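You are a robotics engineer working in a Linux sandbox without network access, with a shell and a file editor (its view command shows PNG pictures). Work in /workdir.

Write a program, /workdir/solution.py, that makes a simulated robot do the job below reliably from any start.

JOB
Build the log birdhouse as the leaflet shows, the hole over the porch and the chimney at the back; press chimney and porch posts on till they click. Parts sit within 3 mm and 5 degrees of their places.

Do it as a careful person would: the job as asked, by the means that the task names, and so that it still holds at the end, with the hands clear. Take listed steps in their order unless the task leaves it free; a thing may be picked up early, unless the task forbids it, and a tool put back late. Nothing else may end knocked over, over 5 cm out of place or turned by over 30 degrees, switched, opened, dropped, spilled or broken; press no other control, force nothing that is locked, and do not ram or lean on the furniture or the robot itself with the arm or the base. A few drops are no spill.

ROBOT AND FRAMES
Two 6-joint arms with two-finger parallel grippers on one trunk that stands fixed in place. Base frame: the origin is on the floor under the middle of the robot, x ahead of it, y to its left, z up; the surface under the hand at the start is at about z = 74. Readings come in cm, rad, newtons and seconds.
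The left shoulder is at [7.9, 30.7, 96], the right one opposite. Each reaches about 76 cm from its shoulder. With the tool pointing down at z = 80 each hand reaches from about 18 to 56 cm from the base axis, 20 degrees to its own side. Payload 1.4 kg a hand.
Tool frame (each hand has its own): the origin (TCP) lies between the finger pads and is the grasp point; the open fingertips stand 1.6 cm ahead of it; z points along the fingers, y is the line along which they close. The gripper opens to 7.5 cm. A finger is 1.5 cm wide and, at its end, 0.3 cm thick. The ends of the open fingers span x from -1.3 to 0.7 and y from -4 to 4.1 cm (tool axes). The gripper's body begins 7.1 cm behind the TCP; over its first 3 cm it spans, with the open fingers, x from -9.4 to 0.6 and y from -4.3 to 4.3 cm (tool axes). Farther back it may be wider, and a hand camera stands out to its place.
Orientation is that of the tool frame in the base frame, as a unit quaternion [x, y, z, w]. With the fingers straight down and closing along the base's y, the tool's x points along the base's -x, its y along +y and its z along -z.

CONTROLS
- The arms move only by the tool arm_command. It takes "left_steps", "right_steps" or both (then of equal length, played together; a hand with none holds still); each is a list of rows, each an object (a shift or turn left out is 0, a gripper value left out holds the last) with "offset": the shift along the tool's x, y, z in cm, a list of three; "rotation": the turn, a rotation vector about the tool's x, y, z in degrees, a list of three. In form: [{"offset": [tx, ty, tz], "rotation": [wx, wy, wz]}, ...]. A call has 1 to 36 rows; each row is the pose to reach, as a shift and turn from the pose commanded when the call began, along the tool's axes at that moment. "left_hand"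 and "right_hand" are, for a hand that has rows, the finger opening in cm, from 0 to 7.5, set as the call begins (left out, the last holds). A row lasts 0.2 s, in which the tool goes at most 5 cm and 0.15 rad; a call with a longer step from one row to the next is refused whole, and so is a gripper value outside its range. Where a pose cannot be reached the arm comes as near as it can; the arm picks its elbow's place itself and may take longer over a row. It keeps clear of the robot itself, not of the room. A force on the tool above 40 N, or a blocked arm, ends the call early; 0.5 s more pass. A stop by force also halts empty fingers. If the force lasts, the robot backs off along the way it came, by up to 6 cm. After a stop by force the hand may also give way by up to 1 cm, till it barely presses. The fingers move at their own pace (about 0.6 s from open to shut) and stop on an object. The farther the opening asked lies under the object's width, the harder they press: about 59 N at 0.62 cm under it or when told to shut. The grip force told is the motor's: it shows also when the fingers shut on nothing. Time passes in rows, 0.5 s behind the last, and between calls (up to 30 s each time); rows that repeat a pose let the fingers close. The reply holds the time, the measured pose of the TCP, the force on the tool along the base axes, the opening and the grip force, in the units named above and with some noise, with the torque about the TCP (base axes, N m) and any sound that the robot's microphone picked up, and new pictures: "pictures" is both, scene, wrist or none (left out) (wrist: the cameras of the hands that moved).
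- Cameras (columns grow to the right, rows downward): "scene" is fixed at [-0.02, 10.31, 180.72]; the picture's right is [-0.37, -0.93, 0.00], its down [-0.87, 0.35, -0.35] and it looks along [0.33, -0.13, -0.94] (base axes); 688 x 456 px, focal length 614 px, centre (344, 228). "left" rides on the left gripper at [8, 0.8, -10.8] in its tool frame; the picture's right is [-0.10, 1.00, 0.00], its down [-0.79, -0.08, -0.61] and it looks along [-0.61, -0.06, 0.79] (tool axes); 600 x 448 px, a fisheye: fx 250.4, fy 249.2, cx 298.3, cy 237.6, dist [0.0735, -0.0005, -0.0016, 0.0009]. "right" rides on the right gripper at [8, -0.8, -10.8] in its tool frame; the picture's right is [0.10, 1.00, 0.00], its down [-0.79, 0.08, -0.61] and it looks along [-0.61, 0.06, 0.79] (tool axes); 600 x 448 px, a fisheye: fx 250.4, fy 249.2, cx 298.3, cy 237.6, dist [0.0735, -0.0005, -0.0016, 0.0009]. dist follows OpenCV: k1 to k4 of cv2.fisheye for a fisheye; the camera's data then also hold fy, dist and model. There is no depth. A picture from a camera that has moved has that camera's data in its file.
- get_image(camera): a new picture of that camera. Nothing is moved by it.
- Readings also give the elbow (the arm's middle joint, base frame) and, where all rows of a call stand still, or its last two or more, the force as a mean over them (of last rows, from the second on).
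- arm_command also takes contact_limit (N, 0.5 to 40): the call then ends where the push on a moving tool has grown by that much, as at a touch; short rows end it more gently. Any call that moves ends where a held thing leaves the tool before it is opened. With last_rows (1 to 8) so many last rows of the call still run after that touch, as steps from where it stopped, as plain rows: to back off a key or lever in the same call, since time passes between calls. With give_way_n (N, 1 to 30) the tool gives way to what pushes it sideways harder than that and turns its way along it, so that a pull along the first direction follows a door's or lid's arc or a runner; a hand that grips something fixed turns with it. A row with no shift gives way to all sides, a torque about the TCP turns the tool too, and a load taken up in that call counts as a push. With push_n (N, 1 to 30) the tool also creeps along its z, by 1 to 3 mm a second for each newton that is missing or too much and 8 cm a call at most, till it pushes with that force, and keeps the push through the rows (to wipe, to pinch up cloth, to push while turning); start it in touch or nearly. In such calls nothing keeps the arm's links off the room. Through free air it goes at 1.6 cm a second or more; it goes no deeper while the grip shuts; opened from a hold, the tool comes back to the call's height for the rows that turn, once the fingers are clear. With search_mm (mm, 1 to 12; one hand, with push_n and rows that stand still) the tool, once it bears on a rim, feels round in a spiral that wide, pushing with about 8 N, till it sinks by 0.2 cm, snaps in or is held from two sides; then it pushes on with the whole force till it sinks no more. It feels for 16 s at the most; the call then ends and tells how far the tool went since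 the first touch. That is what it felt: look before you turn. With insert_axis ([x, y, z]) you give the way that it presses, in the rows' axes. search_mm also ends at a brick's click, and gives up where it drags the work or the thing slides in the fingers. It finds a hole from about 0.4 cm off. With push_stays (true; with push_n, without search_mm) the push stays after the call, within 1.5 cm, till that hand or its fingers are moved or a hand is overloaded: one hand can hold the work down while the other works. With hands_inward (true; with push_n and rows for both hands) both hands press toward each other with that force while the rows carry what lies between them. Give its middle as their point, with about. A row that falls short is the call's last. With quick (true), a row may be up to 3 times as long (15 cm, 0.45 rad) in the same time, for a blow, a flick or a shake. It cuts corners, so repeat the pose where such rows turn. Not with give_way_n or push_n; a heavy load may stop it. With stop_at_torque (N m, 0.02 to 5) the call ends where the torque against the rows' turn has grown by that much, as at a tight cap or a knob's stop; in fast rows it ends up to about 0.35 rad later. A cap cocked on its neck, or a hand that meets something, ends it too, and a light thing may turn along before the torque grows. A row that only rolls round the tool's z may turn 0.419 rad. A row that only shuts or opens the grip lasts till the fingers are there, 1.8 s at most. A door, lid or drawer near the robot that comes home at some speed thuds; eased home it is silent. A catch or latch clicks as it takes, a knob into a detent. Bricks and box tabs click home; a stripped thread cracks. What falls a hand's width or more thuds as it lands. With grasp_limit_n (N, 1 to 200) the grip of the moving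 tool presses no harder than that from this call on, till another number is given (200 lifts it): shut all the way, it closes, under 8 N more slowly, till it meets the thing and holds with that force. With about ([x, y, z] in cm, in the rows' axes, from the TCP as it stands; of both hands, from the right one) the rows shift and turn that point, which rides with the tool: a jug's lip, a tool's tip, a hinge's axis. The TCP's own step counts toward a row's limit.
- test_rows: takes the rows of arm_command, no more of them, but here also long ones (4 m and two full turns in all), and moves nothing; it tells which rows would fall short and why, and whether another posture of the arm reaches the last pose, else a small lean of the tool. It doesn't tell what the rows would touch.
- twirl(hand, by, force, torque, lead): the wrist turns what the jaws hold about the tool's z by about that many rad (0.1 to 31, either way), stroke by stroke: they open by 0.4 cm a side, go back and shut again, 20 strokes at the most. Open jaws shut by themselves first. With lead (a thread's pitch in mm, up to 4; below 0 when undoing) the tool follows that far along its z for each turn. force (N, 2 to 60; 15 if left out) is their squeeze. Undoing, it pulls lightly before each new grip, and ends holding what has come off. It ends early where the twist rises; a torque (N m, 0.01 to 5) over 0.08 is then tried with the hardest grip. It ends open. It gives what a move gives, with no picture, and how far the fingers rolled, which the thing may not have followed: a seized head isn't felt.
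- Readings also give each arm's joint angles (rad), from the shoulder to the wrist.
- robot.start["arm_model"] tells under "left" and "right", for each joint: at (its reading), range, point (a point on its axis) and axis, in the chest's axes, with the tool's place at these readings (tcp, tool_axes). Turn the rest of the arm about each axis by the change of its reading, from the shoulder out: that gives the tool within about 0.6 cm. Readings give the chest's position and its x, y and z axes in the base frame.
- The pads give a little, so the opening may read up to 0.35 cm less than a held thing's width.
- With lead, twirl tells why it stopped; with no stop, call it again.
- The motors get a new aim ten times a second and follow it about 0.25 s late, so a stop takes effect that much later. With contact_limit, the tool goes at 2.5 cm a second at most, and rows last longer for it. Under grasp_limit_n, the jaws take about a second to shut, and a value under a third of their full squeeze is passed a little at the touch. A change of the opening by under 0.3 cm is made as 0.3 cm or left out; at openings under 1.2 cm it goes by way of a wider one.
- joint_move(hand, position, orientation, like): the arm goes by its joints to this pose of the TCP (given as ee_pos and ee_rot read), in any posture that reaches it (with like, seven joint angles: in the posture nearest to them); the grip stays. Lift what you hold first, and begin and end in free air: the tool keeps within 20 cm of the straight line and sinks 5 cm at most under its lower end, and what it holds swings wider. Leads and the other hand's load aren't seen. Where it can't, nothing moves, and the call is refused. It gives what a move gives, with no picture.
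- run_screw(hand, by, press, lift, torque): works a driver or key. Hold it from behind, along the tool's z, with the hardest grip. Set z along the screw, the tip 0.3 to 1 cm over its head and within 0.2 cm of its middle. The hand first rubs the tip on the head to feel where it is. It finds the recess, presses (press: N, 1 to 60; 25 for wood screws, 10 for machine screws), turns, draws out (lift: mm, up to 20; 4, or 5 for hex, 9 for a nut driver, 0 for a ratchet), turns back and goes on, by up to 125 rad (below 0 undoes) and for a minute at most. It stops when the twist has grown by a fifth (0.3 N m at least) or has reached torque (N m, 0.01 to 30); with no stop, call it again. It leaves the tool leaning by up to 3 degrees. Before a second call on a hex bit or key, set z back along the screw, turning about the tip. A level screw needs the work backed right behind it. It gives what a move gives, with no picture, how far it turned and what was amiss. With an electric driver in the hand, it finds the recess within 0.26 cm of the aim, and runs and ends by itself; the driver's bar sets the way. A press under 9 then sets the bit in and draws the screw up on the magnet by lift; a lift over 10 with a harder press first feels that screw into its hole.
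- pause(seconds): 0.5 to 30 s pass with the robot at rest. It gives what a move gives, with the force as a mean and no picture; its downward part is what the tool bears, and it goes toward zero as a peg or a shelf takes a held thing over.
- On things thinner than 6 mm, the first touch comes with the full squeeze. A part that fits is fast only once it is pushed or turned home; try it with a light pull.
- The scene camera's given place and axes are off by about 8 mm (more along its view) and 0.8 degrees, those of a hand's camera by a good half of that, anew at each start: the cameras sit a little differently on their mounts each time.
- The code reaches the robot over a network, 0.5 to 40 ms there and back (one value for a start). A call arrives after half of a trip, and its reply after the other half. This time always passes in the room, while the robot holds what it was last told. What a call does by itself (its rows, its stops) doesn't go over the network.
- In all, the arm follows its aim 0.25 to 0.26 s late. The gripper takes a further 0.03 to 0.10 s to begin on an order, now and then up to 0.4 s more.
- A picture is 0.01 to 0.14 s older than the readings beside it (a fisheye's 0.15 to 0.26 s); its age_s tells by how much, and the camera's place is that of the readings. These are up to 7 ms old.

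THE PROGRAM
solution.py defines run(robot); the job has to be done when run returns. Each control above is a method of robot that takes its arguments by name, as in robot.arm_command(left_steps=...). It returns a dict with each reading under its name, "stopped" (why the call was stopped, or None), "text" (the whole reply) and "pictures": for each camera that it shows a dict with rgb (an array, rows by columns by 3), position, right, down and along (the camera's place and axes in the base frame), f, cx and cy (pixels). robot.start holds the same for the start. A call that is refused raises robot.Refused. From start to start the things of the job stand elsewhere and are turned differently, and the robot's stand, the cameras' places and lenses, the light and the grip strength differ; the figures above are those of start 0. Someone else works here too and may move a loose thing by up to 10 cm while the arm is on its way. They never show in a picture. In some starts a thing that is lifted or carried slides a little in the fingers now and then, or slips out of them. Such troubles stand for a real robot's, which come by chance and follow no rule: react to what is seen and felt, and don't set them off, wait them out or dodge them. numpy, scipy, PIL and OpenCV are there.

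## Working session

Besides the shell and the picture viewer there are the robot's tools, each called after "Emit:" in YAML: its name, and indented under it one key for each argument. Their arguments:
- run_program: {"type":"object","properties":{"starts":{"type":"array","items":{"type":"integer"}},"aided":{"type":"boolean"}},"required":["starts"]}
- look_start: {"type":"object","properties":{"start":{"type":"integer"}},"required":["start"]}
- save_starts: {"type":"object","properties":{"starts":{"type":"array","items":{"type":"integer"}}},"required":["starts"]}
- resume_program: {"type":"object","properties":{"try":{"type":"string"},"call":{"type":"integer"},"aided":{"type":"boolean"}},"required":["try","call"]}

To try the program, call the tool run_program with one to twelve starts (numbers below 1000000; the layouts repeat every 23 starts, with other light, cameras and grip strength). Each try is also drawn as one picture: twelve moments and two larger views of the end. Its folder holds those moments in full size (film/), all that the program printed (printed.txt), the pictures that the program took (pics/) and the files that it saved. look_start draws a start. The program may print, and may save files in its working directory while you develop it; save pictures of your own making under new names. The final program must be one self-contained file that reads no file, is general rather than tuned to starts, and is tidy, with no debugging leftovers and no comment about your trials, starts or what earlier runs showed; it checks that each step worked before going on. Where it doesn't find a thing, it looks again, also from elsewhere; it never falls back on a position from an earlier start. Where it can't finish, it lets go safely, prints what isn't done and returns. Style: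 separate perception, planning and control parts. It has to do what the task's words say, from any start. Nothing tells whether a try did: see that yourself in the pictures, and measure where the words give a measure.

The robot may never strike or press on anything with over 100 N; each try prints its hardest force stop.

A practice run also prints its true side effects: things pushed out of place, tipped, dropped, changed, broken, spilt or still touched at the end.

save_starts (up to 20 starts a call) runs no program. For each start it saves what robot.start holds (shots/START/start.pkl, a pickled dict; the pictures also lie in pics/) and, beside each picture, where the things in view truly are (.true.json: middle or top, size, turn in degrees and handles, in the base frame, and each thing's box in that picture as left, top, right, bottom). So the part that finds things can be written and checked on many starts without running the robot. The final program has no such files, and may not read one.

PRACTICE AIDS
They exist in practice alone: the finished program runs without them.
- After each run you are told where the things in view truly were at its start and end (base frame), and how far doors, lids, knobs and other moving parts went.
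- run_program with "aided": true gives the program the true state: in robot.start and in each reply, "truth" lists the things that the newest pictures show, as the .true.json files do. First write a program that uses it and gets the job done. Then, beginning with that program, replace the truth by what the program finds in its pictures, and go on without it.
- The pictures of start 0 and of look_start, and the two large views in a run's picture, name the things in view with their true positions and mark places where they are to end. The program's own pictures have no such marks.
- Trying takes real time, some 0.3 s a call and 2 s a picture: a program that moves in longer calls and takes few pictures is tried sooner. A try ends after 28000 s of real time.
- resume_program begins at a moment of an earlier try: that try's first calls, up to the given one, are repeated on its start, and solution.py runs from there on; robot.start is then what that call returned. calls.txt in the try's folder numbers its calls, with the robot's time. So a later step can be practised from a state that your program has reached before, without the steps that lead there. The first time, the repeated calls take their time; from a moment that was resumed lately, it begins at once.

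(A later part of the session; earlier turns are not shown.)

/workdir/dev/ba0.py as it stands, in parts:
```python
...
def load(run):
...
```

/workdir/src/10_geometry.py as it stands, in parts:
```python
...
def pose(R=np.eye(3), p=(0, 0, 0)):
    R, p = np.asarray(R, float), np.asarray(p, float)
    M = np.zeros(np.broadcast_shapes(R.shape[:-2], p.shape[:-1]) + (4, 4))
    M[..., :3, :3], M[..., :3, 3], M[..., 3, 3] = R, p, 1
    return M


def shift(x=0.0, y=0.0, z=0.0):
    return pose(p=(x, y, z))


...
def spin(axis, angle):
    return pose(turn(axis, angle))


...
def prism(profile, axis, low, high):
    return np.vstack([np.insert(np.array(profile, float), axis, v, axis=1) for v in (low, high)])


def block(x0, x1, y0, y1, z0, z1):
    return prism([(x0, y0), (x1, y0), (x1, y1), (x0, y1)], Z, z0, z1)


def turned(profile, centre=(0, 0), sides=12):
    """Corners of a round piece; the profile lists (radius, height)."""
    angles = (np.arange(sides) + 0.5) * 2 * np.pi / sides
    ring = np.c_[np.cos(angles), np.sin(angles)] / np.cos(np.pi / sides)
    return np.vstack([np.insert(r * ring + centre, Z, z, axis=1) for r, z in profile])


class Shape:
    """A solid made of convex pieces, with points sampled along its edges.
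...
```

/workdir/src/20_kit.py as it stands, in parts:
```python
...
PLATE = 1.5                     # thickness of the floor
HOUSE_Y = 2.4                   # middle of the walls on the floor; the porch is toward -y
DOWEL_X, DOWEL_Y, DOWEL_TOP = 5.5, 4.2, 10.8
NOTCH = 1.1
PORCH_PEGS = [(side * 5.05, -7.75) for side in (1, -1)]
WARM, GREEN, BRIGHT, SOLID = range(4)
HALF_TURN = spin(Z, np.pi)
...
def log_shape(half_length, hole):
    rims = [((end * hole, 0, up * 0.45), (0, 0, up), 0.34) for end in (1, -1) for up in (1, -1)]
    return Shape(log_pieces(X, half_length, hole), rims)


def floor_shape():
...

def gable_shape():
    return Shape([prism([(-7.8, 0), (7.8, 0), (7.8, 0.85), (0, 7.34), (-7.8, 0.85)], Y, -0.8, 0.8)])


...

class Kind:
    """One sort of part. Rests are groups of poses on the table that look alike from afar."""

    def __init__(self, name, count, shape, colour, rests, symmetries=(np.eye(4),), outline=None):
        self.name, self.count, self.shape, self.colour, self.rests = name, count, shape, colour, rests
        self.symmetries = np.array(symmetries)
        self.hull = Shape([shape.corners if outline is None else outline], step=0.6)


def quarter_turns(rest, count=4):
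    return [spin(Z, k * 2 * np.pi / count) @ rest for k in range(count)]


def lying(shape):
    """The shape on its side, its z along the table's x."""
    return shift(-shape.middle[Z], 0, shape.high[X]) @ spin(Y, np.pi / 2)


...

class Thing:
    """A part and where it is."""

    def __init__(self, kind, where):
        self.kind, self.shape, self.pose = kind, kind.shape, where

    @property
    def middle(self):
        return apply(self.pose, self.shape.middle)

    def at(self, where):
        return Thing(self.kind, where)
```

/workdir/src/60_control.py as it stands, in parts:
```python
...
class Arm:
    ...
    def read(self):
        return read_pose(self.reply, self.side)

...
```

```bash
cd /workdir && cat src/50_planning.py src/60_control.py; cat dev/lib.py dev/cal.py dev/calall.sh dev/pf2.py; cat solution.py; cat dev/survey_solution.py; cat py
```

```text
# =============================================================================
# Planning: free room, routes, grips, and places to put things
# =============================================================================

ROBOT_BODY = Shape([block(-20, 16, -43, 43, 79, 87)] + [turned([(8.5, 80), (8.5, 112)], (6, y)) for y in (30, -30)],
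                   step=20)
TRANSIT_MARGIN = 1.6
HOVER = 3.5                     # height over a grip from which the hand looks and comes down
TIP = shift(-0.1, 0, -1.55)     # the TCP as seen from the middle of the fingertips


class Room:
    """What the hands keep clear of: known things, and foreign ground of unknown height."""

    def __init__(self, things, ground=None, body=True):
        self.things, self.ground, self.body = list(things), ground, body

    def without(self, *things):
        return Room([thing for thing in self.things if thing not in things], self.ground, self.body)

    def with_(self, *things):
        return Room(self.things + list(things), self.ground, self.body)

    def clearance(self, tools, balls, limit=TRANSIT_MARGIN):
        """For each tool pose, how far its balls stay from known things and from foreign ground."""
        points = apply(tools, balls[:, :3]).reshape(-1, 3)
        radii = np.resize(balls[:, 3], len(points))
        free = np.minimum(points[:, Z] - TABLE, radii + limit)
        low, high = points.min(0) - radii.max() - limit, points.max(0) + radii.max() + limit
        if self.body and low[X] < ROBOT_BODY.high[X]:
            free = ROBOT_BODY.distance(points, free)
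        for thing in self.things:
            corners = apply(thing.pose, thing.shape.corners)
            if (corners.min(0) < high).all() and (corners.max(0) > low).all():
                free = thing.shape.distance(apply(inverse(thing.pose), points), free)
        foreign = radii + limit if self.ground is None else self.ground.from_foreign(points)
        both = np.minimum(np.stack([free, foreign], -1) - radii[:, None], limit)
        return both.reshape(tools.shape[:-2] + (len(balls), 2)).min(-2)


def hand_outline(model, opening, held=None):
    """Balls round a hand and what it holds (a thing in the tool frame), widened for their uncertainty."""
    balls = hand_balls(opening, model.mount())
    balls[:, 3] += 0.12 + 0.035 * norm(balls[:, :3] - (0, 0, 1.6))
    if held is None:
        return balls
    points = apply(held.pose, held.shape.points[::3])
    return np.vstack([balls, np.insert(points, 3, 0.2, axis=1)])


def detours(model, tool):
    """Poses higher up, farther back or more upright than a tool pose."""
    offset = tool[:2, 3] - model.base[:2]
    inward, backward = -np.r_[unit(offset), 0], np.cross(tool[:3, Y], (0, 0, -1))
    ways = [0 * inward, 7 * inward, 15 * inward, 9 * backward, 18 * backward]
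    poses = [pose(p=way + (0, 0, up)) @ tool for way in ways for up in (0.5, 3, 7, 12)]
    swing, roll = model.solve(tool)[0][[0, 5]]
    poses += [aim(np.r_[model.base[:2] - inward[:2] * out, z], swing / DEG, 20) @ spin(Z, -roll * share)
              for out, z in ((34, 97), (42, 99), (40, 106)) for share in (0, 1)]
    return poses


def joint_line(model, first, last, step):
    """Joint angles on the straight way between two postures, about step cm apart at the hand."""
    distance, angle = gap(*model.chain([first, last])[0])
    count = int(max(distance + 12 * angle, 30 * np.abs(last - first).max()) / step) + 2
    return first + np.outer(np.linspace(0, 1, count), last - first)


def plan_route(model, room, balls, start, goal):
    """The corners, as joint angles, of a clear way between two true tool poses, or None."""
    tools = np.array([start, goal] + detours(model, start) + detours(model, goal))
    angles, reach = model.angles_for(tools)
    clear = room.clearance(tools, balls)
    needed = np.minimum(clear - 0.15, TRANSIT_MARGIN - 0.15)
    usable = (reach > 0.03) & (clear[:, 0] > 1.0) & (clear[:, 1] >= needed[:2, 1].min())
    usable[:2] = True
    angles, needed = angles[usable], needed[usable]
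    lengths = norm((angles[:, None] - angles) * (1.5, 1, 1, 0.7, 0.7, 0.4)) + 0.2
    checked = set()
    while True:
        total, parents = dijkstra(lengths, indices=1, return_predecessors=True)
        if np.isinf(total[0]):
            return None
        path = [0]
        while path[-1] != 1:
            path.append(parents[path[-1]])
        for a, b in zip(path, path[1:]):
            if (a, b) not in checked:
                way = model.true_pose(model.chain(joint_line(model, angles[a], angles[b], 1.5))[0])
                if (room.clearance(way, balls) < np.minimum(needed[a], needed[b])).any():
                    lengths[a, b] = lengths[b, a] = 0
                    break
                checked.add((a, b))
        else:
            return angles[path]


class Grips:
    """The ways to hold a kind of part: tool poses in its frame, widths and costs."""

    def __init__(self, rows):
        tools, self.widths, self.costs = map(np.array, zip(*rows))
        self.tools = tools @ TIP


def grips_from_above(places, lowest, width, pitches, yaw=0):
    """Grips along a part's x (or at a yaw to it) whose fingertips go down to a height."""
    for place, pitch in itertools.product(places, pitches):
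        tool = spin(Z, yaw * DEG) @ aim((place, 0, lowest + 0.47 * abs(np.sin(pitch * DEG))), 0, pitch)
        yield tool, width, 0.4 * abs(place) + ((pitch - 15) / 35) ** 2


def grips_on_stub(height, width, length):
    """Grips on a small upright part at all pitches, and from end to end as it lies."""
    for pitch in range(-125, 155, 5):
        yield aim((0, 0, height), 0, pitch) @ shift(z=0.45), width, ((pitch - 55) / 60) ** 2
    for pitch in range(-20, 65, 10):
        yield shift(z=length / 2) @ spin(Y, -np.pi / 2) @ aim((0, 0, -0.25), 90, pitch), length, 3.0


def grips_on_dowels():
    for x, y, z in itertools.product((DOWEL_X, -DOWEL_X), (DOWEL_Y, -DOWEL_Y), (6.5, 9.8)):
        for yaw, pitch in itertools.product(range(0, 360, 30), (15, 35, 50)):
            yield aim((x, HOUSE_Y + y, z), yaw, pitch) @ shift(0.3, 0, 0.6), 0.6, 0.3 * (z - 6.5)


PITCHES = range(-20, 60, 5)
LONG_GRIPS = Grips(grips_from_above((0, 1, -1, 2, -2), -0.6, 2.0, PITCHES))
SHORT_GRIPS = Grips(grips_from_above((0, 1, -1), -0.6, 2.0, PITCHES))
GRIPS = {
    FLOOR: Grips(grips_on_dowels()),
    LONG_PLAIN: LONG_GRIPS, LONG_GREEN: LONG_GRIPS, SHORT_PLAIN: SHORT_GRIPS, SHORT_GREEN: SHORT_GRIPS,
    GABLE: Grips(grips_from_above((0.3,), 5.0, 1.6, PITCHES)),
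    ROOF: Grips(grips_from_above((0.3, -0.7), 8.6, 1.6, PITCHES, yaw=90)),
    CHIMNEY: Grips(grips_on_stub(1.8, 2.4, 3.6)),
    POST: Grips(grips_on_stub(2.2, 1.8, 4.5)),
}


def reach_costs(model, tools, rise):
    """How awkward tool poses are for an arm, also when raised; infinite where it can't get."""
    costs = np.full(tools.shape[:-2], np.inf)
    likely = (tools[..., Z, Z] < -0.35) & (norm(tools[..., :2, 3] - model.base[:2]) < 76)
    angles, reach = model.angles_for(tools[likely])
    reach = np.minimum(reach, model.angles_for(raised(tools[likely], rise))[1])
    fine = (reach > 0.05) & (angles[:, 2] < 140 * DEG)
    costs[likely] = np.where(fine, 0.12 / np.maximum(reach, 0.05) + 0.15 * (angles[:, 4:] ** 2).sum(1), np.inf)
    return costs


class Hold:
    """One arm's hand on a part at one place."""

    def __init__(self, model, thing, tool, width, opening, cost):
        self.model, self.thing, self.tool = model, thing, tool
        self.width, self.opening, self.cost = width, opening, cost

    @property
    def grip(self):
        return inverse(self.thing.pose) @ self.tool


def find_holds(models, room, thing, rise=HOVER, only=None):
    """The best clear hold for each arm and grip, keyed by both; the room includes the thing."""
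    grips, holds = GRIPS[thing.kind], {}
    poses = thing.pose @ thing.kind.symmetries
    tools = poses[:, None] @ grips.tools
    for model in models:
        costs = reach_costs(model, tools, rise)
        if only is not None:
            costs[:, [(model, index) not in only for index in range(len(grips.costs))]] = np.inf
        for width in np.unique(grips.widths):
            which = np.argwhere(np.isfinite(costs) & (grips.widths == width))
            for spare, penalty in ((1.7, 0), (1.2, 0.3), (0.8, 1.0)):
                if not len(which):
                    break
                way = raised(tools[tuple(which.T)], np.linspace(0, rise, int(rise / 3) + 2)[:, None])
                clear = room.clearance(way, hand_outline(model, width + spare), 1.0).min(0)
                for (side, index), (known, foreign) in zip(which, clear):
                    cost = costs[side, index] + penalty + 4 * max(0.15 - known, 0) + 0.7 * (1 - foreign)
                    best = holds.get((model, index))
                    if known > 0 and (best is None or cost < best.cost):
                        holds[model, index] = Hold(model, thing.at(poses[side]), tools[side, index], width,
                                                   width + spare, cost)
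                which = which[(clear[:, 0] < 0.15) & (clear[:, 0] > -0.6)]
    return holds
# =============================================================================
# Control: moving one arm
# =============================================================================

def eased(count):
    """Shares of a way that starts and ends softly."""
    shares = np.arange(1, count + 1) / count
    return shares * shares * (3 - 2 * shares)


class Arm:
    """Turns true tool poses into rows for one arm, and reports what it feels and sees."""

    def __init__(self, robot, side):
        self.robot, self.side, self.reply = robot, side, robot.start
        self.model = ArmModel(robot.start, side)
        self.commanded, self.trim = self.read, np.eye(4)
        self.held = None

    @property
    def read(self):
        return read_pose(self.reply, self.side)

    @property
    def tool(self):
        return self.model.true_pose(self.read)

    @property
    def opening(self):
        return self.reply[self.side + "_width"]

    def _rows(self, commands):
        twists = to_twist(inverse(self.commanded) @ np.array(commands))
        return {self.side + "_steps": [{"offset": t[:3].tolist(), "rotation": (t[3:] / DEG).tolist()} for t in twists]}

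    def play(self, commands, opening=None, **options):
        """Sends poses as the arm reads them; raises Trouble if the arm is stopped on the way."""
        if opening is not None:
            options[self.side + "_hand"] = float(min(opening, WIDEST))
        for first in range(0, len(commands), 36):
            part = commands[first:first + 36]
            self.reply = self.robot.arm_command(**self._rows(part), **options)
            self.commanded = part[-1]
            if self.reply["stopped"] or "out of reach" in self.reply["text"]:
                self.commanded = self.read
                raise Trouble(f"the {self.side} arm stopped: {self.reply['stopped'] or 'out of reach'}")

    def can_follow(self, corners):
        """Asks the robot whether it can pass through these postures."""
        postures = np.vstack([joint_line(self.model, a, b, 25)[1:] for a, b in zip(corners, corners[1:])])
        try:
            return "fall short" not in self.robot.test_rows(**self._rows(self.model.chain(postures[:36])[0]))["text"]
        except self.robot.Refused:
            return True

    def follow(self, corners, opening=None):
        """Travels through postures, easing into and out of each, and comes to rest."""
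        commands, last = [], self.model.solve(self.commanded)[0]
        for corner in corners[1:]:
            for count in itertools.count(3):
                way = self.model.chain(last + np.outer(np.r_[0, eased(count)], corner - last))[0]
                distance, angle = gap(way[:-1], way[1:])
                if distance.max() < 4.0 and angle.max() < 0.135:
                    break
            commands, last = commands + list(way[1:]), corner
        self.trim = np.eye(4)
        self.play(commands + commands[-1:] * 2, opening)

    def glide(self, tool, step=0.35, rest=1, opening=None, **options):
        """Goes straight to a true tool pose, step cm in each row."""
        goal = self.model.chain(self.model.angles_for(tool)[0])[0] @ self.trim
        distance, angle = gap(self.commanded, goal)
        count = int(max(distance, 10 * angle) / step) + 1
        self.play(list(between(self.commanded, goal, np.arange(1, count + 1) / count)) + [goal] * rest, opening, **options)

    def learn_lag(self):
        """From now on, glides make up for how far the arm rests off its command."""
        self.trim = inverse(self.read) @ self.commanded

    def set_opening(self, opening):
        self.play([self.commanded] * 2, opening)

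    def look(self):
        return View(self.model, self.reply, self.robot.get_image(camera=self.side)["pictures"][self.side])
import glob,os,pickle,sys,time
for _f in sorted(glob.glob('/workdir/src/[0-9]*.py')): exec(compile(open(_f).read(),_f,'exec'),globals())
np.set_printoptions(precision=2,suppress=True,linewidth=170)
def draw(view,things,sc=2,col=(255,0,255),crop=None):
    im=cv2.resize(view.rgb[...,::-1],None,fx=sc,fy=sc,interpolation=cv2.INTER_CUBIC)
    for t in things:
        e=Edges.of(view,[t],[o for o in things if o is not t])
        for u in view.project(apply(t.pose,e.points)): cv2.circle(im,tuple(int(round(x*16)) for x in (u+.5)*sc-.5),10,col,-1,cv2.LINE_AA,4)
    return im
def zoom(view,P,half,things=(),n=380,gamma=1):
    z=unit(P-view.eye); x=unit(np.cross(z,[0,0,1])); y=np.cross(z,x); d=norm(P-view.eye)
    g=(np.arange(n)+.5)/n*2*half-half; W=P+g[None,:,None]*x+g[:,None,None]*y; im=sample(np.ascontiguousarray(view.rgb[...,::-1]),view.project(W),cv2.INTER_CUBIC)
    if gamma!=1: im=((im/255.)**gamma*255).astype(np.uint8)
    for t in things:
        e=Edges.of(view,[t],[o for o in things if o is not t]); Q=apply(t.pose,e.points)-view.eye; Q=Q*(d/(Q@z))[:,None]
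        for u in (np.c_[Q@x,Q@y]+half)/(2*half)*n-.5: cv2.circle(im,tuple(int(round(a*16)) for a in u),11,(255,0,255),-1,cv2.LINE_AA,4)
    return im
def grid(ims,cols,out='/tmp/m1.png',scale=1):
    ims=list(ims)+[np.zeros_like(ims[0])]*(-len(ims)%cols); M=np.vstack([np.hstack(ims[i:i+cols]) for i in range(0,len(ims),cols)])
    cv2.imwrite(out,M if scale==1 else cv2.resize(M,None,fx=scale,fy=scale,interpolation=cv2.INTER_AREA))
def yaw_of(M): return np.degrees(np.arctan2(M[1,0],M[0,0]))
from lib import *
def calibrate(run,verbose=True):
    d=pickle.load(open(f'/workdir/runs/{run}/data.pkl','rb')); st=d['start']; t0=time.process_time()
    models={h:ArmModel(st,h) for h in SIDES}; info=[]
    for h,m in models.items():
        V=[View(m,st,st['pictures'][h])]+[View(m,x['read'],x['pic']) for x in d['D'] if x['h']==h and x['tag']=='fing']
        info.append(measure_mount(m,V))
    cal=Calibration(models.values(),info); floor=None; views=[]; sup=[]
    views=[View(models[x['h']],x['read'],x['pic']) for x in d['D'] if x['tag']=='sv']
    floor=cal.start_on_floor(views); sup=[sum(s[0].model is m for s in cal.sightings) for m in models.values()]
    t1=time.process_time()
    things=find_parts(views,{k:k.count for k in PARTS[:5]},[floor]); cal.refine(views,[floor]+[t for t in things if t.support>.6],(5,4,3,2)); t2=time.process_time()
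    things=find_parts(views,{k:k.count for k in PARTS},[floor]); cal.refine(views,[floor]+[t for t in things if t.kind in PARTS[:5]],(3,2,2)); t3=time.process_time()
    if verbose:
        print(run,np.array(sup),'times',np.diff([t0,t1,t2,t3]))
        print('  ',' '.join('%s(%.0f,%.0f %.2f)'%(''.join(w[0] for w in t.kind.name.split()),*t.middle[:2],t.support) for t in things))
        A=[];B=[];Yw=[]
        for t in st['truth']:
            c=np.array(t['centre']); o=min([floor]+things,key=lambda o:norm(o.middle[:2]-c[:2]))
            if norm(o.middle[:2]-c[:2])>2 or o.kind.name not in t['name']: print('   MISSED',t['name'],c); continue
            A.append(o.middle[:2]);B.append(c[:2])
        A=np.array(A);B=np.array(B); a=A-A.mean(0); b=B-B.mean(0); th=np.arctan2((a[:,0]*b[:,1]-a[:,1]*b[:,0]).sum(),(a*b).sum())
        print('   resid',(a@turn(Z,th)[:2,:2].T-b).std(0),'shift',B.mean(0)-A.mean(0),np.degrees(th).round(2),'wobble',np.std([v.wobble for v in views],0)*[1,1,1,57.3,57.3,57.3])
        print('   ',*[np.r_[m.errors[12:15],np.degrees(m.errors[15:])] for m in models.values()])
    pickle.dump(dict(errors={h:m.errors for h,m in models.items()},things=[(t.kind.name,t.pose) for t in [floor]+things],wobble=[v.wobble for v in views]),open(f'/workdir/runs/{run}/cal.pkl','wb'))
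    return d,models,views,floor,things,cal
def loadcal(run):
    d=pickle.load(open(f'/workdir/runs/{run}/data.pkl','rb')); st=d['start']; c=pickle.load(open(f'/workdir/runs/{run}/cal.pkl','rb')); models={h:ArmModel(st,h) for h in SIDES}
    for h in SIDES: models[h].errors=c['errors'][h]
    views=[View(models[x['h']],x['read'],x['pic']) for x in d['D'] if x['tag']=='sv']
    for v,w in zip(views,c['wobble']): v.wobble=w; v.place()
    K={k.name:k for k in PARTS+[FLOOR]}
    return d,models,views,[Thing(K[n],p) for n,p in c['things']]
if __name__=='__main__':
    for r in sys.argv[1:]: calibrate(r)
def loadclose(run,models):
    out=pickle.load(open(f'/workdir/runs/{run}/close.pkl','rb'))
    for o in out:
        v=View.__new__(View); v.__dict__.update(o['state']); v.model=models[o['side']]; v._colours=None
        red,green,blue=np.moveaxis(v.rgb.astype(np.float32),2,0); v.tones=cv2.GaussianBlur(np.dstack([(red+green+blue)/3,red-blue,1.5*green-0.75*(red+blue)]),(0,0),0.6); o['view']=v
    return out
export OMP_NUM_THREADS=1 OPENBLAS_NUM_THREADS=1; python3 cal.py 010_start0 010_start1 010_start2 010_start3 > /tmp/o1 2>&1 & python3 cal.py 010_start5 010_start10 010_start13 010_start20 > /tmp/o2 2>&1; wait; cat /tmp/o1 /tmp/o2
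from cal import *
from scipy.spatial import cKDTree
def roof(P):
    a=np.radians(P['ang']); zi=P['xe']*np.tan(a); pcs=[]
    for s in(1,-1):
        e=np.array([s*P['xe'],0]); u=np.array([-s*np.cos(a),np.sin(a)]); n=np.array([s*np.sin(a),np.cos(a)]); o=e+P['t']*n
        pcs.append(prism([e,o,(0,zi),(0,zi+P['t']/np.cos(a))],Y,-P['L'],P['L']))
        for k in range(4):
            b=o+u*(P['d0']+k*P['dp']); pcs.append(prism([b-.05*n,b+P['s']*n,b+u*P['dp']+.01*n,b+u*P['dp']-.05*n],Y,-P['L'],P['L']))
    pcs+=[block(-P['bw'],P['bw'],-P['bl'],P['bl'],P['bz'],P['zt']),turned([(P['pr'],P['zt']-.1),(P['pr'],P['pz']-.15),(P['pr']-.1,P['pz'])],(0,P['py']))]
    pcs.append(prism([(s*y,z) for s in(1,-1) for y,z in((P['kl'],zi),(P['kl'],P['kz']+P['kh']),(P['kb'],P['kz']))],X,-P['kw'],P['kw']))
    return Shape(pcs)
def gable(P): return Shape([prism([(-P['L'],0),(P['L'],0),(P['L'],P['h0']),(0,P['h']),(-P['L'],P['h0'])],Y,-P['w'],P['w'])],[((s*P['hx'],0,0),(0,0,-1),P['hr']) for s in(1,-1)]+[((0,s*P['w'],P['ez']),(0,s,0),P['er']) for s in(1,-1)])
def chimney(P): return Shape([block(-P['a'],P['a'],-P['a'],P['a'],0,P['h']),block(-P['b'],P['b'],-P['b'],P['b'],P['h'],P['H'])],[((0,0,0),(0,0,-1),P['hr'])],step=.15)
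def post(P):
    return Shape([turned([(P['r'],0),(P['r'],P['h']),(P['nr'],P['nz'])],sides=16),turned([(P['br']*np.sin(t),P['bz']-P['bv']*np.cos(t)) for t in np.radians([35,70,110,145,168])],sides=16)],[((0,0,0),(0,0,-1),P['hr'])],step=.12)
def handthing(tool,opening):
    t=Thing(FLOOR,tool); t.shape=Shape(hand_pieces(opening),step=3); return t
def pba(make,P,obs,reaches,keys=None):
    keys=keys or list(P); P0=dict(P)
    for reach in reaches:
        S=make(P); tree=cKDTree(np.c_[S.points,S.left*.3,S.right*.3][:,:3]); dp=[]
        for k in keys:
            S2=make(dict(P,**{k:P[k]+.004})); d=S2.points[cKDTree(S2.points).query(S.points)[1]]-S.points; d[norm(d)>.03]=0; dp.append(d/.004)
        dp=np.stack(dp,-1); K=len(keys); H=np.eye(K)*20; b=np.array([(P0[k]-P[k])*20 for k in keys]); keep=[]; ag=[]
        for o in obs:
            t=Thing(FLOOR,o['fit']); t.shape=S; o['thing']=t; v=o['view']; e=Edges.of(v,[t],o['others']); rel=inverse(v.camera)@t.pose; e.search(rel,reach); miss=e.misses(rel)
            sl=np.stack([miss-e.misses(rel@pose(p=1e-3*a)) for a in np.eye(3)],1)*1e3; J=np.c_[sl,np.cross(e.points,sl),np.einsum('nk,nkj->nj',sl,dp[tree.query(e.points)[1]])]
            w=.8*ramp(e.strength,3,20)**2/(1+(miss/(.45*reach))**2)**2; A=J.T*w@J; c=J.T@(w*miss); W=np.diag(np.array(o['spread'])**-2.); A[:6,:6]+=W; c[:6]-=W@to_twist(inverse(o['prior'])@t.pose)
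            Xs=np.linalg.solve(A[:6,:6],np.c_[A[:6,6:],c[:6]]); H+=A[6:,6:]-A[6:,:6]@Xs[:,:K]; b+=c[6:]-A[6:,:6]@Xs[:,K]; keep.append(Xs); ag.append(e.agreement(rel).mean())
        dk=np.linalg.solve(H,b)*(reach<7)
        for o,Xs in zip(obs,keep): o['fit']=o['fit']@from_twist(Xs[:,K]-Xs[:,:K]@dk)
        for k,x in zip(keys,dk): P[k]=round(float(P[k]+x),3)
    print(P,np.array(ag)); print(dict(zip(keys,np.sqrt(np.diag(np.linalg.inv(H))).round(3).tolist())))
def prep(out,name,make,P,fix=np.eye(4)):
    obs=[o for o in out if o['kind']==name]; S=make(P)
    for o in obs:
        o['others']=[handthing(*o['hand'])] if 'hand' in o else []; t=Thing(FLOOR,o['pose']@fix); t.shape=S; o['prior']=t.pose; o['spread']=[.3,.3,.3,.1,.1,.1]
        f=max((Fit([o['view']],[t.__class__.at(t,t.pose) if 0 else t],o['others'],np.array([.5,.5,.5,.1,.1,.1]),r,restarts=25) for r in((20,14)+COARSE,COARSE)),key=lambda f:f.support); o['fit']=f.pose; o['s']=f.support
    return obs
def show(obs,half,n=300,cols=6,g=1): grid([zoom(o['view'],apply(o['fit'],o['thing'].shape.middle),half,[o['thing']]+o['others'][:0],n=n,gamma=g) for o in obs],cols)
import sys
sys.path.insert(0,'/workdir/dev')
from cal import *
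def run(robot):
    d,models,views,things=loadcal('010_start0'); now=robot.start; robot.start=d['start']; A={h:Arm(robot,h) for h in SIDES}
    for h,a in A.items(): a.model=models[h]; a.reply=now; a.commanded=aim((27,37*a.model.outward,100))
    out=[]; rng=np.random.default_rng(0)
    def go(a,goal,room,opening=None):
        r=plan_route(a.model,room,hand_outline(a.model,opening or a.opening,a.held),a.tool,goal)
        if r is None or not a.can_follow(r): return False
        try: a.follow(r,opening)
        except Trouble as e: print(e,a.reply['text'][:300]); return False
        return True
    def handthing(a):
        pcs=hand_pieces(a.opening)+[block(0,10.5,-2.5,2.5,-15,-9),turned([(7,-30),(7,-10)],(-4.4,0))]
        return Thing(Kind('hand',1,Shape(pcs,step=3),0,[]),a.tool)
    def park(a,room): assert go(a,aim((27,37*a.model.outward,100)),room)
    pick=[min((t for t in things if t.kind is k),key=lambda t:norm(t.middle[:2]-p)) for k,p in ((GABLE,(26,26)),(ROOF,(52,-40)))]
    for t in pick:
        room=Room(things); H=find_holds(list(models.values()),room,t)
        h=min((h for h in H.values() if h.width<2.5),key=lambda h:h.cost+abs(h.tool[2,0])*2); a=A[h.model.side]; b=[x for x in A.values() if x is not a][0]; g=h.grip; t.pose=h.thing.pose
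        assert go(a,raised(h.tool,HOVER),room,h.opening)
        v=a.look(); f=Fit([v],[t],room.without(t).things,np.array([.5,.5,.2,.01,.01,.1]),COARSE[1:],restarts=3); print(t.kind.name,'seen',f.support,f.count,to_twist(inverse(t.pose)@f.pose)); out.append(dict(kind=t.kind.name,tag='table',view=v,pose=f.pose))
        tool=f.pose@g; a.glide(raised(tool,2)); a.learn_lag(); a.glide(tool); print(' err',a.tool[:3,3]-tool[:3,3]); a.set_opening(0); print(' w',a.opening,a.reply[a.side+'_grasp_force'])
        a.held=t.at(inverse(g)); a.glide(raised(tool,4),1,2); rest=room.without(t)
        out.append(dict(kind=t.kind.name,tag='own',view=a.look(),pose=a.tool@a.held.pose))
        s=a.model.outward
        for yaw,p,l in ((-70,60,0),(-10,30,-65)):
            if not go(a,aim((38,6*s,101),yaw*s,p,l*s),rest): print('no way'); continue
            held=t.at(a.tool@a.held.pose); r2=rest.with_(held,handthing(a)); N=6000; D=(8,11) if t.kind in(POST,CHIMNEY) else (15,21)
            T=np.array([aim((0,0,0),*x) for x in rng.uniform((-180,-40,-40),(180,100,40),(N,3))]); C=T@b.model.mount()
            ray=unit(np.c_[rng.uniform(-.5,.5,N),rng.uniform(-.75,-.1,N),np.ones(N)])*rng.uniform(*D,N)[:,None]
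            T[:,:3,3]=held.middle-(C[:,:3,:3]@ray[...,None])[...,0]-C[:,:3,3]; T=T[b.model.angles_for(T)[1]>.08]; T=T[r2.clearance(T,hand_outline(b.model,7.5))[:,0]>1.5]
            E=(T@b.model.mount())[:,:3,3]; ok=[not handthing_.shape.hides(apply(inverse(handthing_.pose),e),apply(inverse(handthing_.pose),held.middle[None]),0,1.5)[0] for handthing_ in [r2.things[-1]] for e in E]; T=T[ok];E=E[ok]
            dirs=unit(E-held.middle); under=-held.pose[:3,2]; chosen=[]
            for k in range(3):
                sc=dirs@under if not chosen else -(dirs@np.array(chosen).T).max(1)
                for i in np.argsort(-sc)[:6]:
                    if go(b,T[i],r2,7.5): chosen.append(dirs[i]); out.append(dict(kind=t.kind.name,tag='other',view=b.look(),pose=held.pose,hand=(a.tool,a.opening),station=(yaw,p))); break
            park(b,r2)
        assert go(a,raised(tool,4),rest); a.glide(raised(tool,1),1); a.learn_lag(); a.glide(tool); a.set_opening(h.opening); a.held=None; a.glide(raised(tool,4),1); park(a,room)
        import lib; pickle.dump([dict(o,view=None,rgb=o['view'].rgb,state={k:v for k,v in o['view'].__dict__.items() if k not in('model','tones','_colours')},side=o['view'].model.side) for o in out],open('close.pkl','wb'))
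import sys,os
sys.path.insert(0,'/workdir/dev')
from ex import *
SURVEY=[(36,12,96,-25,-2,0),(43,9,94,-35,8,0),(28,9,93,-40,-15,0),(40,6,94,-50,25,0),(43,12,95,15,0,-12),(40,18,95,-80,12,-2),(38,22,96,-25,8,25),(47,25,94,-5,3,0),(30,26,92,0,-20,0),(41,40,95,-10,-5,0),(41,37,96,-70,-10,0)]
def run(robot):
    L,R=Arm(robot,'left'),Arm(robot,'right')
    for A,s in((L,1),(R,-1)): A.go(T(down(0,0),[27,37*s,100]),hand=2.5,hold=3); A.snap('fing')
    for A,s in((L,1),(R,-1)):
        for x,y,z,yaw,p,l in SURVEY:
            A.go(T(down(yaw*s,p,l*s),[x,y*s,z]),hand=7.5,hold=2); A.snap('sv')
        A.go(T(down(0,0),[27,37*s,100]))
    pickle.dump(dict(start=robot.start,D=L.D+R.D),open('data.pkl','wb'))
#!/bin/bash
cd /workdir/dev; export OMP_NUM_THREADS=1 OPENBLAS_NUM_THREADS=1; PYTHONPATH=/workdir/dev:$PYTHONPATH exec python3 "$@"
```

View /workdir/start0/pics/000_scene.png

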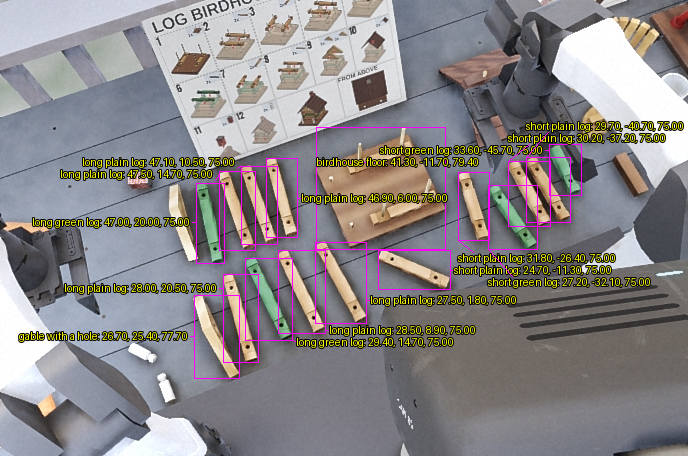

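```bash
cd /workdir && ls start0/pics shots shots/1 runs/017_start0 runs/017_start0/* | head -80; cat runs/017_start0/printed.txt | head -30; python3 - <<'E'
import json,glob
d=json.load(open(glob.glob('/workdir/shots/1/pics/*scene*.true.json')[0]))
print(json.dumps(d)[:2500])
E
```

```text
runs/017_start0/calls.txt
runs/017_start0/close.pkl
runs/017_start0/film.png
runs/017_start0/printed.txt
runs/017_start0/solution.py

runs/017_start0:
calls.txt
close.pkl
film
film.png
pics
printed.txt
solution.py

runs/017_start0/film:
00_56s.png
01_68s.png
02_79s.png
03_95s.png
04_114s.png
05_129s.png
06_139s.png
07_155s.png
08_179s.png
09_201s.png
10_229s.png
11_256s.png

runs/017_start0/pics:
064_left.json
064_left.png
070_left.json
070_left.png
077_right.json
077_right.png
082_right.json
082_right.png
086_right.json
086_right.png
095_right.json
095_right.png
100_right.json
100_right.png
104_right.json
104_right.png
119_right.json
119_right.png
125_right.json
125_right.png
131_left.json
131_left.png
136_left.json
136_left.png
141_left.json
141_left.png
151_left.json
151_left.png
154_left.json
154_left.png
160_left.json
160_left.png

shots:
0
1
10
11
12
13
14
15
16
17
18
19
2
20
21
22
gable seen 0.919690043733154 141 [ 0.    0.01  0.12  0.    0.   -0.  ]
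 err [ 0.   -0.16 -0.08]
 w 1.51 59.4
roof seen 0.8520568615881174 320 [-0.26 -0.03  0.39 -0.01 -0.01 -0.  ]
 err [-0.15 -0.03 -0.08]
 w 1.74 58.7
{"time_s": 0.0, "things": [{"name": "birdhouse floor", "centre": [52.0, -2.3, 79.4], "size": [17.0, 19.2, 10.8], "yaw": -96.0, "tilt": 0, "foot_top_z": [74.0, 84.8], "box": [325, 166, 430, 257]}, {"name": "long plain log", "centre": [35.5, 0.8, 75.0], "size": [15.6, 2.0, 2.0], "yaw": -108.0, "tilt": 0, "foot_top_z": [74.0, 76.0], "box": [295, 204, 305, 258]}, {"name": "long plain log", "centre": [56.8, 11.8, 75.0], "size": [15.6, 2.0, 2.0], "yaw": 0.0, "tilt": 0, "foot_top_z": [74.0, 76.0], "box": [339, 171, 400, 193]}, {"name": "short plain log", "centre": [37.8, -16.3, 75.0], "size": [13.0, 2.0, 2.0], "yaw": -10.0, "tilt": 0, "foot_top_z": [74.0, 76.0], "box": [304, 271, 372, 293]}, {"name": "short plain log", "centre": [38.0, -21.5, 75.0], "size": [13.0, 2.0, 2.0], "yaw": 0.0, "tilt": 0, "foot_top_z": [74.0, 76.0], "box": [314, 285, 383, 317]}, {"name": "long plain log", "centre": [36.7, 11.1, 75.0], "size": [15.6, 2.0, 2.0], "yaw": 1.0, "tilt": 0, "foot_top_z": [74.0, 76.0], "box": [258, 189, 324, 214]}, {"name": "long plain log", "centre": [57.5, 15.5, 75.0], "size": [15.6, 2.0, 2.0], "yaw": 0.0, "tilt": 0, "foot_top_z": [74.0, 76.0], "box": [336, 162, 396, 184]}, {"name": "short green log", "centre": [38.5, -26.7, 75.0], "size": [13.0, 2.0, 2.0], "yaw": -11.0, "tilt": 0, "foot_top_z": [74.0, 76.0], "box": [326, 310, 400, 333]}, {"name": "short green log", "centre": [52.8, -37.9, 75.0], "size": [13.0, 2.0, 2.0], "yaw": 2.0, "tilt": 0, "foot_top_z": [74.0, 76.0], "box": [430, 327, 502, 365]}, {"name": "long green log", "centre": [38.2, 16.6, 75.0], "size": [15.6, 2.0, 2.0], "yaw": 12.0, "tilt": 0, "foot_top_z": [74.0, 76.0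], "box": [260, 174, 321, 202]}, {"name": "long green log", "centre": [59.7, 29.3, 75.0], "size": [15.6, 2.0, 2.0], "yaw": -8.0, "tilt": 0, "foot_top_z": [74.0, 76.0], "box": [358, 137, 382, 148]}, {"name": "short plain log", "centre": [36.3, -32.2, 75.0], "size": [13.0, 2.0, 2.0], "yaw": 7.0, "tilt": 0, "foot_top_z": [74.0, 76.0], "box": [327, 328, 399, 372]}, {"name": "short plain log", "centre": [37.4, -39.5, 75.0], "size": [13.0, 2.0, 2.0], "yaw": 28.0, "tilt": 0, "foot_top_z": [74.0, 76.0], "box": [357, 352, 416, 419]}, {"name": "long plain log", "centre": [38.4, 23.7, 75.0], "size": [15.6, 2.0, 2.0], "yaw": -6.0, "tilt": 0, "foot_top_z": [74.0, 76.0], "box": [252, 166, 293, 181]}, {"name": "long plain log", "centre": [57.1, 22.8, 75.0], "size": [15.6, 2.0, 2.0], "yaw": 1.0, "tilt": 0, "foot_top_z": [74.0, 76.0], "box": [326, 148
```

```bash
cd /workdir && cp solution.py dev/closeup_solution.py && python3 - <<'E'
s=open('src/20_kit.py').read()
a=s.index('def gable_shape():'); b=s.index('class Kind:')
s=s[:a]+'''def gable_shape(entrance):
    rims = [((0, side * 0.8, 2.8), (0, side, 0), 1.39) for side in (1, -1) if entrance]
    return Shape([prism([(-7.8, 0), (7.8, 0), (7.8, 0.8), (0, 7.33), (-7.8, 0.8)], Y, -0.8, 0.8)], rims)


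def roof_shape():
    """Two shingled slabs, the ridge beam with the chimney's peg, and the keel below it."""
    sine, cosine, pieces = np.sin(40 * DEG), np.cos(40 * DEG), []
    for side in (1, -1):
        eave, up, out = np.array([(side * 9.234, 0), (-side * cosine, sine), (side * sine, cosine)])
        profiles = [[eave, eave + 0.55 * out, (0, 7.75), (0, 7.75 + 0.55 / cosine)]]
        for foot in (eave + 0.55 * out + (0.1 + 2.806 * row) * up for row in range(4)):
            head = foot + 2.806 * up
            profiles.append([foot - 0.05 * out, foot + 0.24 * out, head + 0.01 * out, head - 0.05 * out])
        pieces += [prism(profile, Y, -7.61, 7.61) for profile in profiles]
    keel = [(side * y, z) for side in (1, -1) for y, z in ((3.27, 7.75), (3.27, 6.3), (2.78, 5.4))]
    return Shape(pieces + [block(-0.885, 0.885, -7.68, 7.68, 7.8, RIDGE), prism(keel, X, -0.4, 0.4),
                           turned([(0.32, RIDGE - 0.1), (0.32, 10.85), (0.22, 11.0)], (0, CHIMNEY_Y))])


def chimney_shape():
    pieces = [block(-1.105, 1.105, -1.105, 1.105, 0, 3.28), block(-1.24, 1.24, -1.24, 1.24, 3.28, 3.69)]
    return Shape(pieces, [((0, 0, 0), (0, 0, -1), 0.41)], step=0.15)


def post_shape():
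    knob = [(0.75 * np.sin(angle), 4.23 - 0.62 * np.cos(angle)) for angle in np.array([35, 70, 110, 145, 168]) * DEG]
    pieces = [turned([(0.8, 0), (0.8, 3.35), (0.37, 3.68)], sides=16), turned(knob, sides=16)]
    return Shape(pieces, [((0, 0, 0), (0, 0, -1), 0.4)], step=0.15)


'''+s[b:]
s=s.replace('''NOTCH = 1.1
''','''NOTCH = 1.1
RIDGE, CHIMNEY_Y = 9.74, 3.88    # on the roof: top of the ridge beam, and the place of its peg
''')
a=s.index('def lying(shape):'); b=s.index('class Thing:')
s=s[:a]+'''def lying(shape, height, tilt=0.0):
    """A small upright part laid on its side, its z along the table's x."""
    return shift(z=height) @ spin(Y, np.pi / 2 - tilt) @ pose(p=-shape.middle)


LONG_SHAPE, SHORT_SHAPE, FLOOR_SHAPE = log_shape(7.8, DOWEL_X), log_shape(6.5, DOWEL_Y), floor_shape()
CHIMNEY_SHAPE, POST_SHAPE = chimney_shape(), post_shape()
LOG_RESTS = [[shift(z=1)]]
LOG_FLIPS = [np.eye(4)] + [spin(axis, np.pi) for axis in (X, Y, Z)]
FLOOR = Kind("floor", 1, FLOOR_SHAPE, WARM, [quarter_turns(pose())], outline=FLOOR_SHAPE.pieces[0])
LONG_PLAIN = Kind("long plain log", 6, LONG_SHAPE, WARM, LOG_RESTS, LOG_FLIPS)
LONG_GREEN = Kind("long green log", 2, LONG_SHAPE, GREEN, LOG_RESTS, LOG_FLIPS)
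SHORT_PLAIN = Kind("short plain log", 4, SHORT_SHAPE, WARM, LOG_RESTS, LOG_FLIPS)
SHORT_GREEN = Kind("short green log", 2, SHORT_SHAPE, GREEN, LOG_RESTS, LOG_FLIPS)
FRONT_GABLE = Kind("gable with a hole", 1, gable_shape(True), WARM, [[pose()]], quarter_turns(pose(), 2))
BACK_GABLE = Kind("plain gable", 1, gable_shape(False), WARM, [[pose()]], quarter_turns(pose(), 2))
ROOF = Kind("roof", 1, roof_shape(), WARM, [quarter_turns(pose(), 2)])
CHIMNEY = Kind("chimney", 1, CHIMNEY_SHAPE, WARM, [quarter_turns(lying(CHIMNEY_SHAPE, 1.18, 2.4 * DEG))],
               quarter_turns(pose()))
POST = Kind("porch post", 2, POST_SHAPE, BRIGHT, [quarter_turns(lying(POST_SHAPE, 0.8), 2)], quarter_turns(pose(), 8))
LOGS, GABLES = [LONG_PLAIN, LONG_GREEN, SHORT_PLAIN, SHORT_GREEN], [FRONT_GABLE, BACK_GABLE]
PARTS = LOGS + GABLES + [ROOF, CHIMNEY, POST]


class Seat:
    """A part's place in the floor's frame, and how far above it the part first meets the house."""

    def __init__(self, kind, where, entry, clicks=False):
        self.kind, self.pose, self.entry, self.clicks = kind, where, entry, clicks


def course(kind, height):
    """The seats of two logs that lie opposite each other."""
    if kind.shape is LONG_SHAPE:
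        places = [shift(0, HOUSE_Y + side * DOWEL_Y, height) for side in (1, -1)]
    else:
        places = [shift(side * DOWEL_X, HOUSE_Y, height) @ spin(Z, np.pi / 2) for side in (1, -1)]
    return [Seat(kind, place, DOWEL_TOP + 0.45 - height) for place in places]


WALL_TOP = 9.5
ROOF_PLACE = shift(0, HOUSE_Y, WALL_TOP - 0.42)
LEAFLET = [course(kind, PLATE + 1 + layer) for layer, kind in enumerate(
    (LONG_PLAIN, SHORT_PLAIN, LONG_PLAIN, SHORT_GREEN, LONG_GREEN, SHORT_PLAIN, LONG_PLAIN))]
LEAFLET += [[Seat(kind, shift(0, HOUSE_Y + y, WALL_TOP), DOWEL_TOP - WALL_TOP)
             for kind, y in ((BACK_GABLE, DOWEL_Y), (FRONT_GABLE, -DOWEL_Y))],
            [Seat(ROOF, ROOF_PLACE, 2.35)],
            [Seat(CHIMNEY, ROOF_PLACE @ shift(0, CHIMNEY_Y, RIDGE), 1.26, clicks=True)],
            [Seat(POST, shift(x, y, PLATE), 1.0, clicks=True) for x, y in PORCH_PEGS]]


'''+s[b:]
open('src/20_kit.py','w').write(s)
E
python3 - <<'E'
import json,glob
for s in (0,1,5,6,7,14):
    seen={}
    for f in glob.glob(f'/workdir/shots/{s}/pics/*.true.json'):
        for t in json.load(open(f))['things']:
            if 'log' not in t['name']: seen[t['name']+str(t['centre'])]=t
    for t in seen.values():
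        if 'chim' in t['name'] or 'post' in t['name'] or 'roof' in t['name']: print(s,{k:v for k,v in t.items() if k!='box'})
E
```

```text
(no output)
```

```bash
cd /workdir && ls shots/1 shots/1/pics; python3 - <<'E'
import json,glob,pickle
for r in ('010_start0','010_start1','011_start6','011_start7','011_start14'):
    d=pickle.load(open(f'/workdir/runs/{r}/data.pkl','rb'))
    seen={}
    for t in d['start']['truth']+[t for x in d['D'] for t in x['read'].get('truth',[])]:
        seen[t['name']+str(t['centre'])]=t
    print(r,len(seen))
    for t in seen.values():
        if 'log' not in t['name'] and 'floor' not in t['name']: print('  ',{k:v for k,v in t.items() if k not in('box',)})
E
```

```text
shots/1:
pics
start.pkl

shots/1/pics:
000_left.json
000_left.png
000_left.true.json
000_right.json
000_right.png
000_right.true.json
000_scene.json
000_scene.png
000_scene.true.json
010_start0 16
   {'name': 'gable with a hole', 'centre': [26.7, 25.4, 77.7], 'size': [15.6, 1.6, 7.3], 'yaw': 7.0, 'tilt': 0, 'foot_top_z': [74.0, 81.3]}
010_start1 16
   {'name': 'gable with a hole', 'centre': [41.7, 31.2, 77.7], 'size': [15.6, 1.6, 7.3], 'yaw': -4.0, 'tilt': 0, 'foot_top_z': [74.0, 81.3]}
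011_start6 16
   {'name': 'gable with a hole', 'centre': [47.1, 40.2, 77.7], 'size': [15.6, 1.6, 7.3], 'yaw': -8.0, 'tilt': 0, 'foot_top_z': [74.0, 81.3]}
011_start7 16
   {'name': 'gable with a hole', 'centre': [34.3, 30.9, 77.7], 'size': [15.6, 1.6, 7.3], 'yaw': -15.0, 'tilt': 0, 'foot_top_z': [74.0, 81.3]}
011_start14 16
   {'name': 'gable with a hole', 'centre': [40.6, 36.3, 77.7], 'size': [15.6, 1.6, 7.3], 'yaw': -13.0, 'tilt': 0, 'foot_top_z': [74.0, 81.3]}
```

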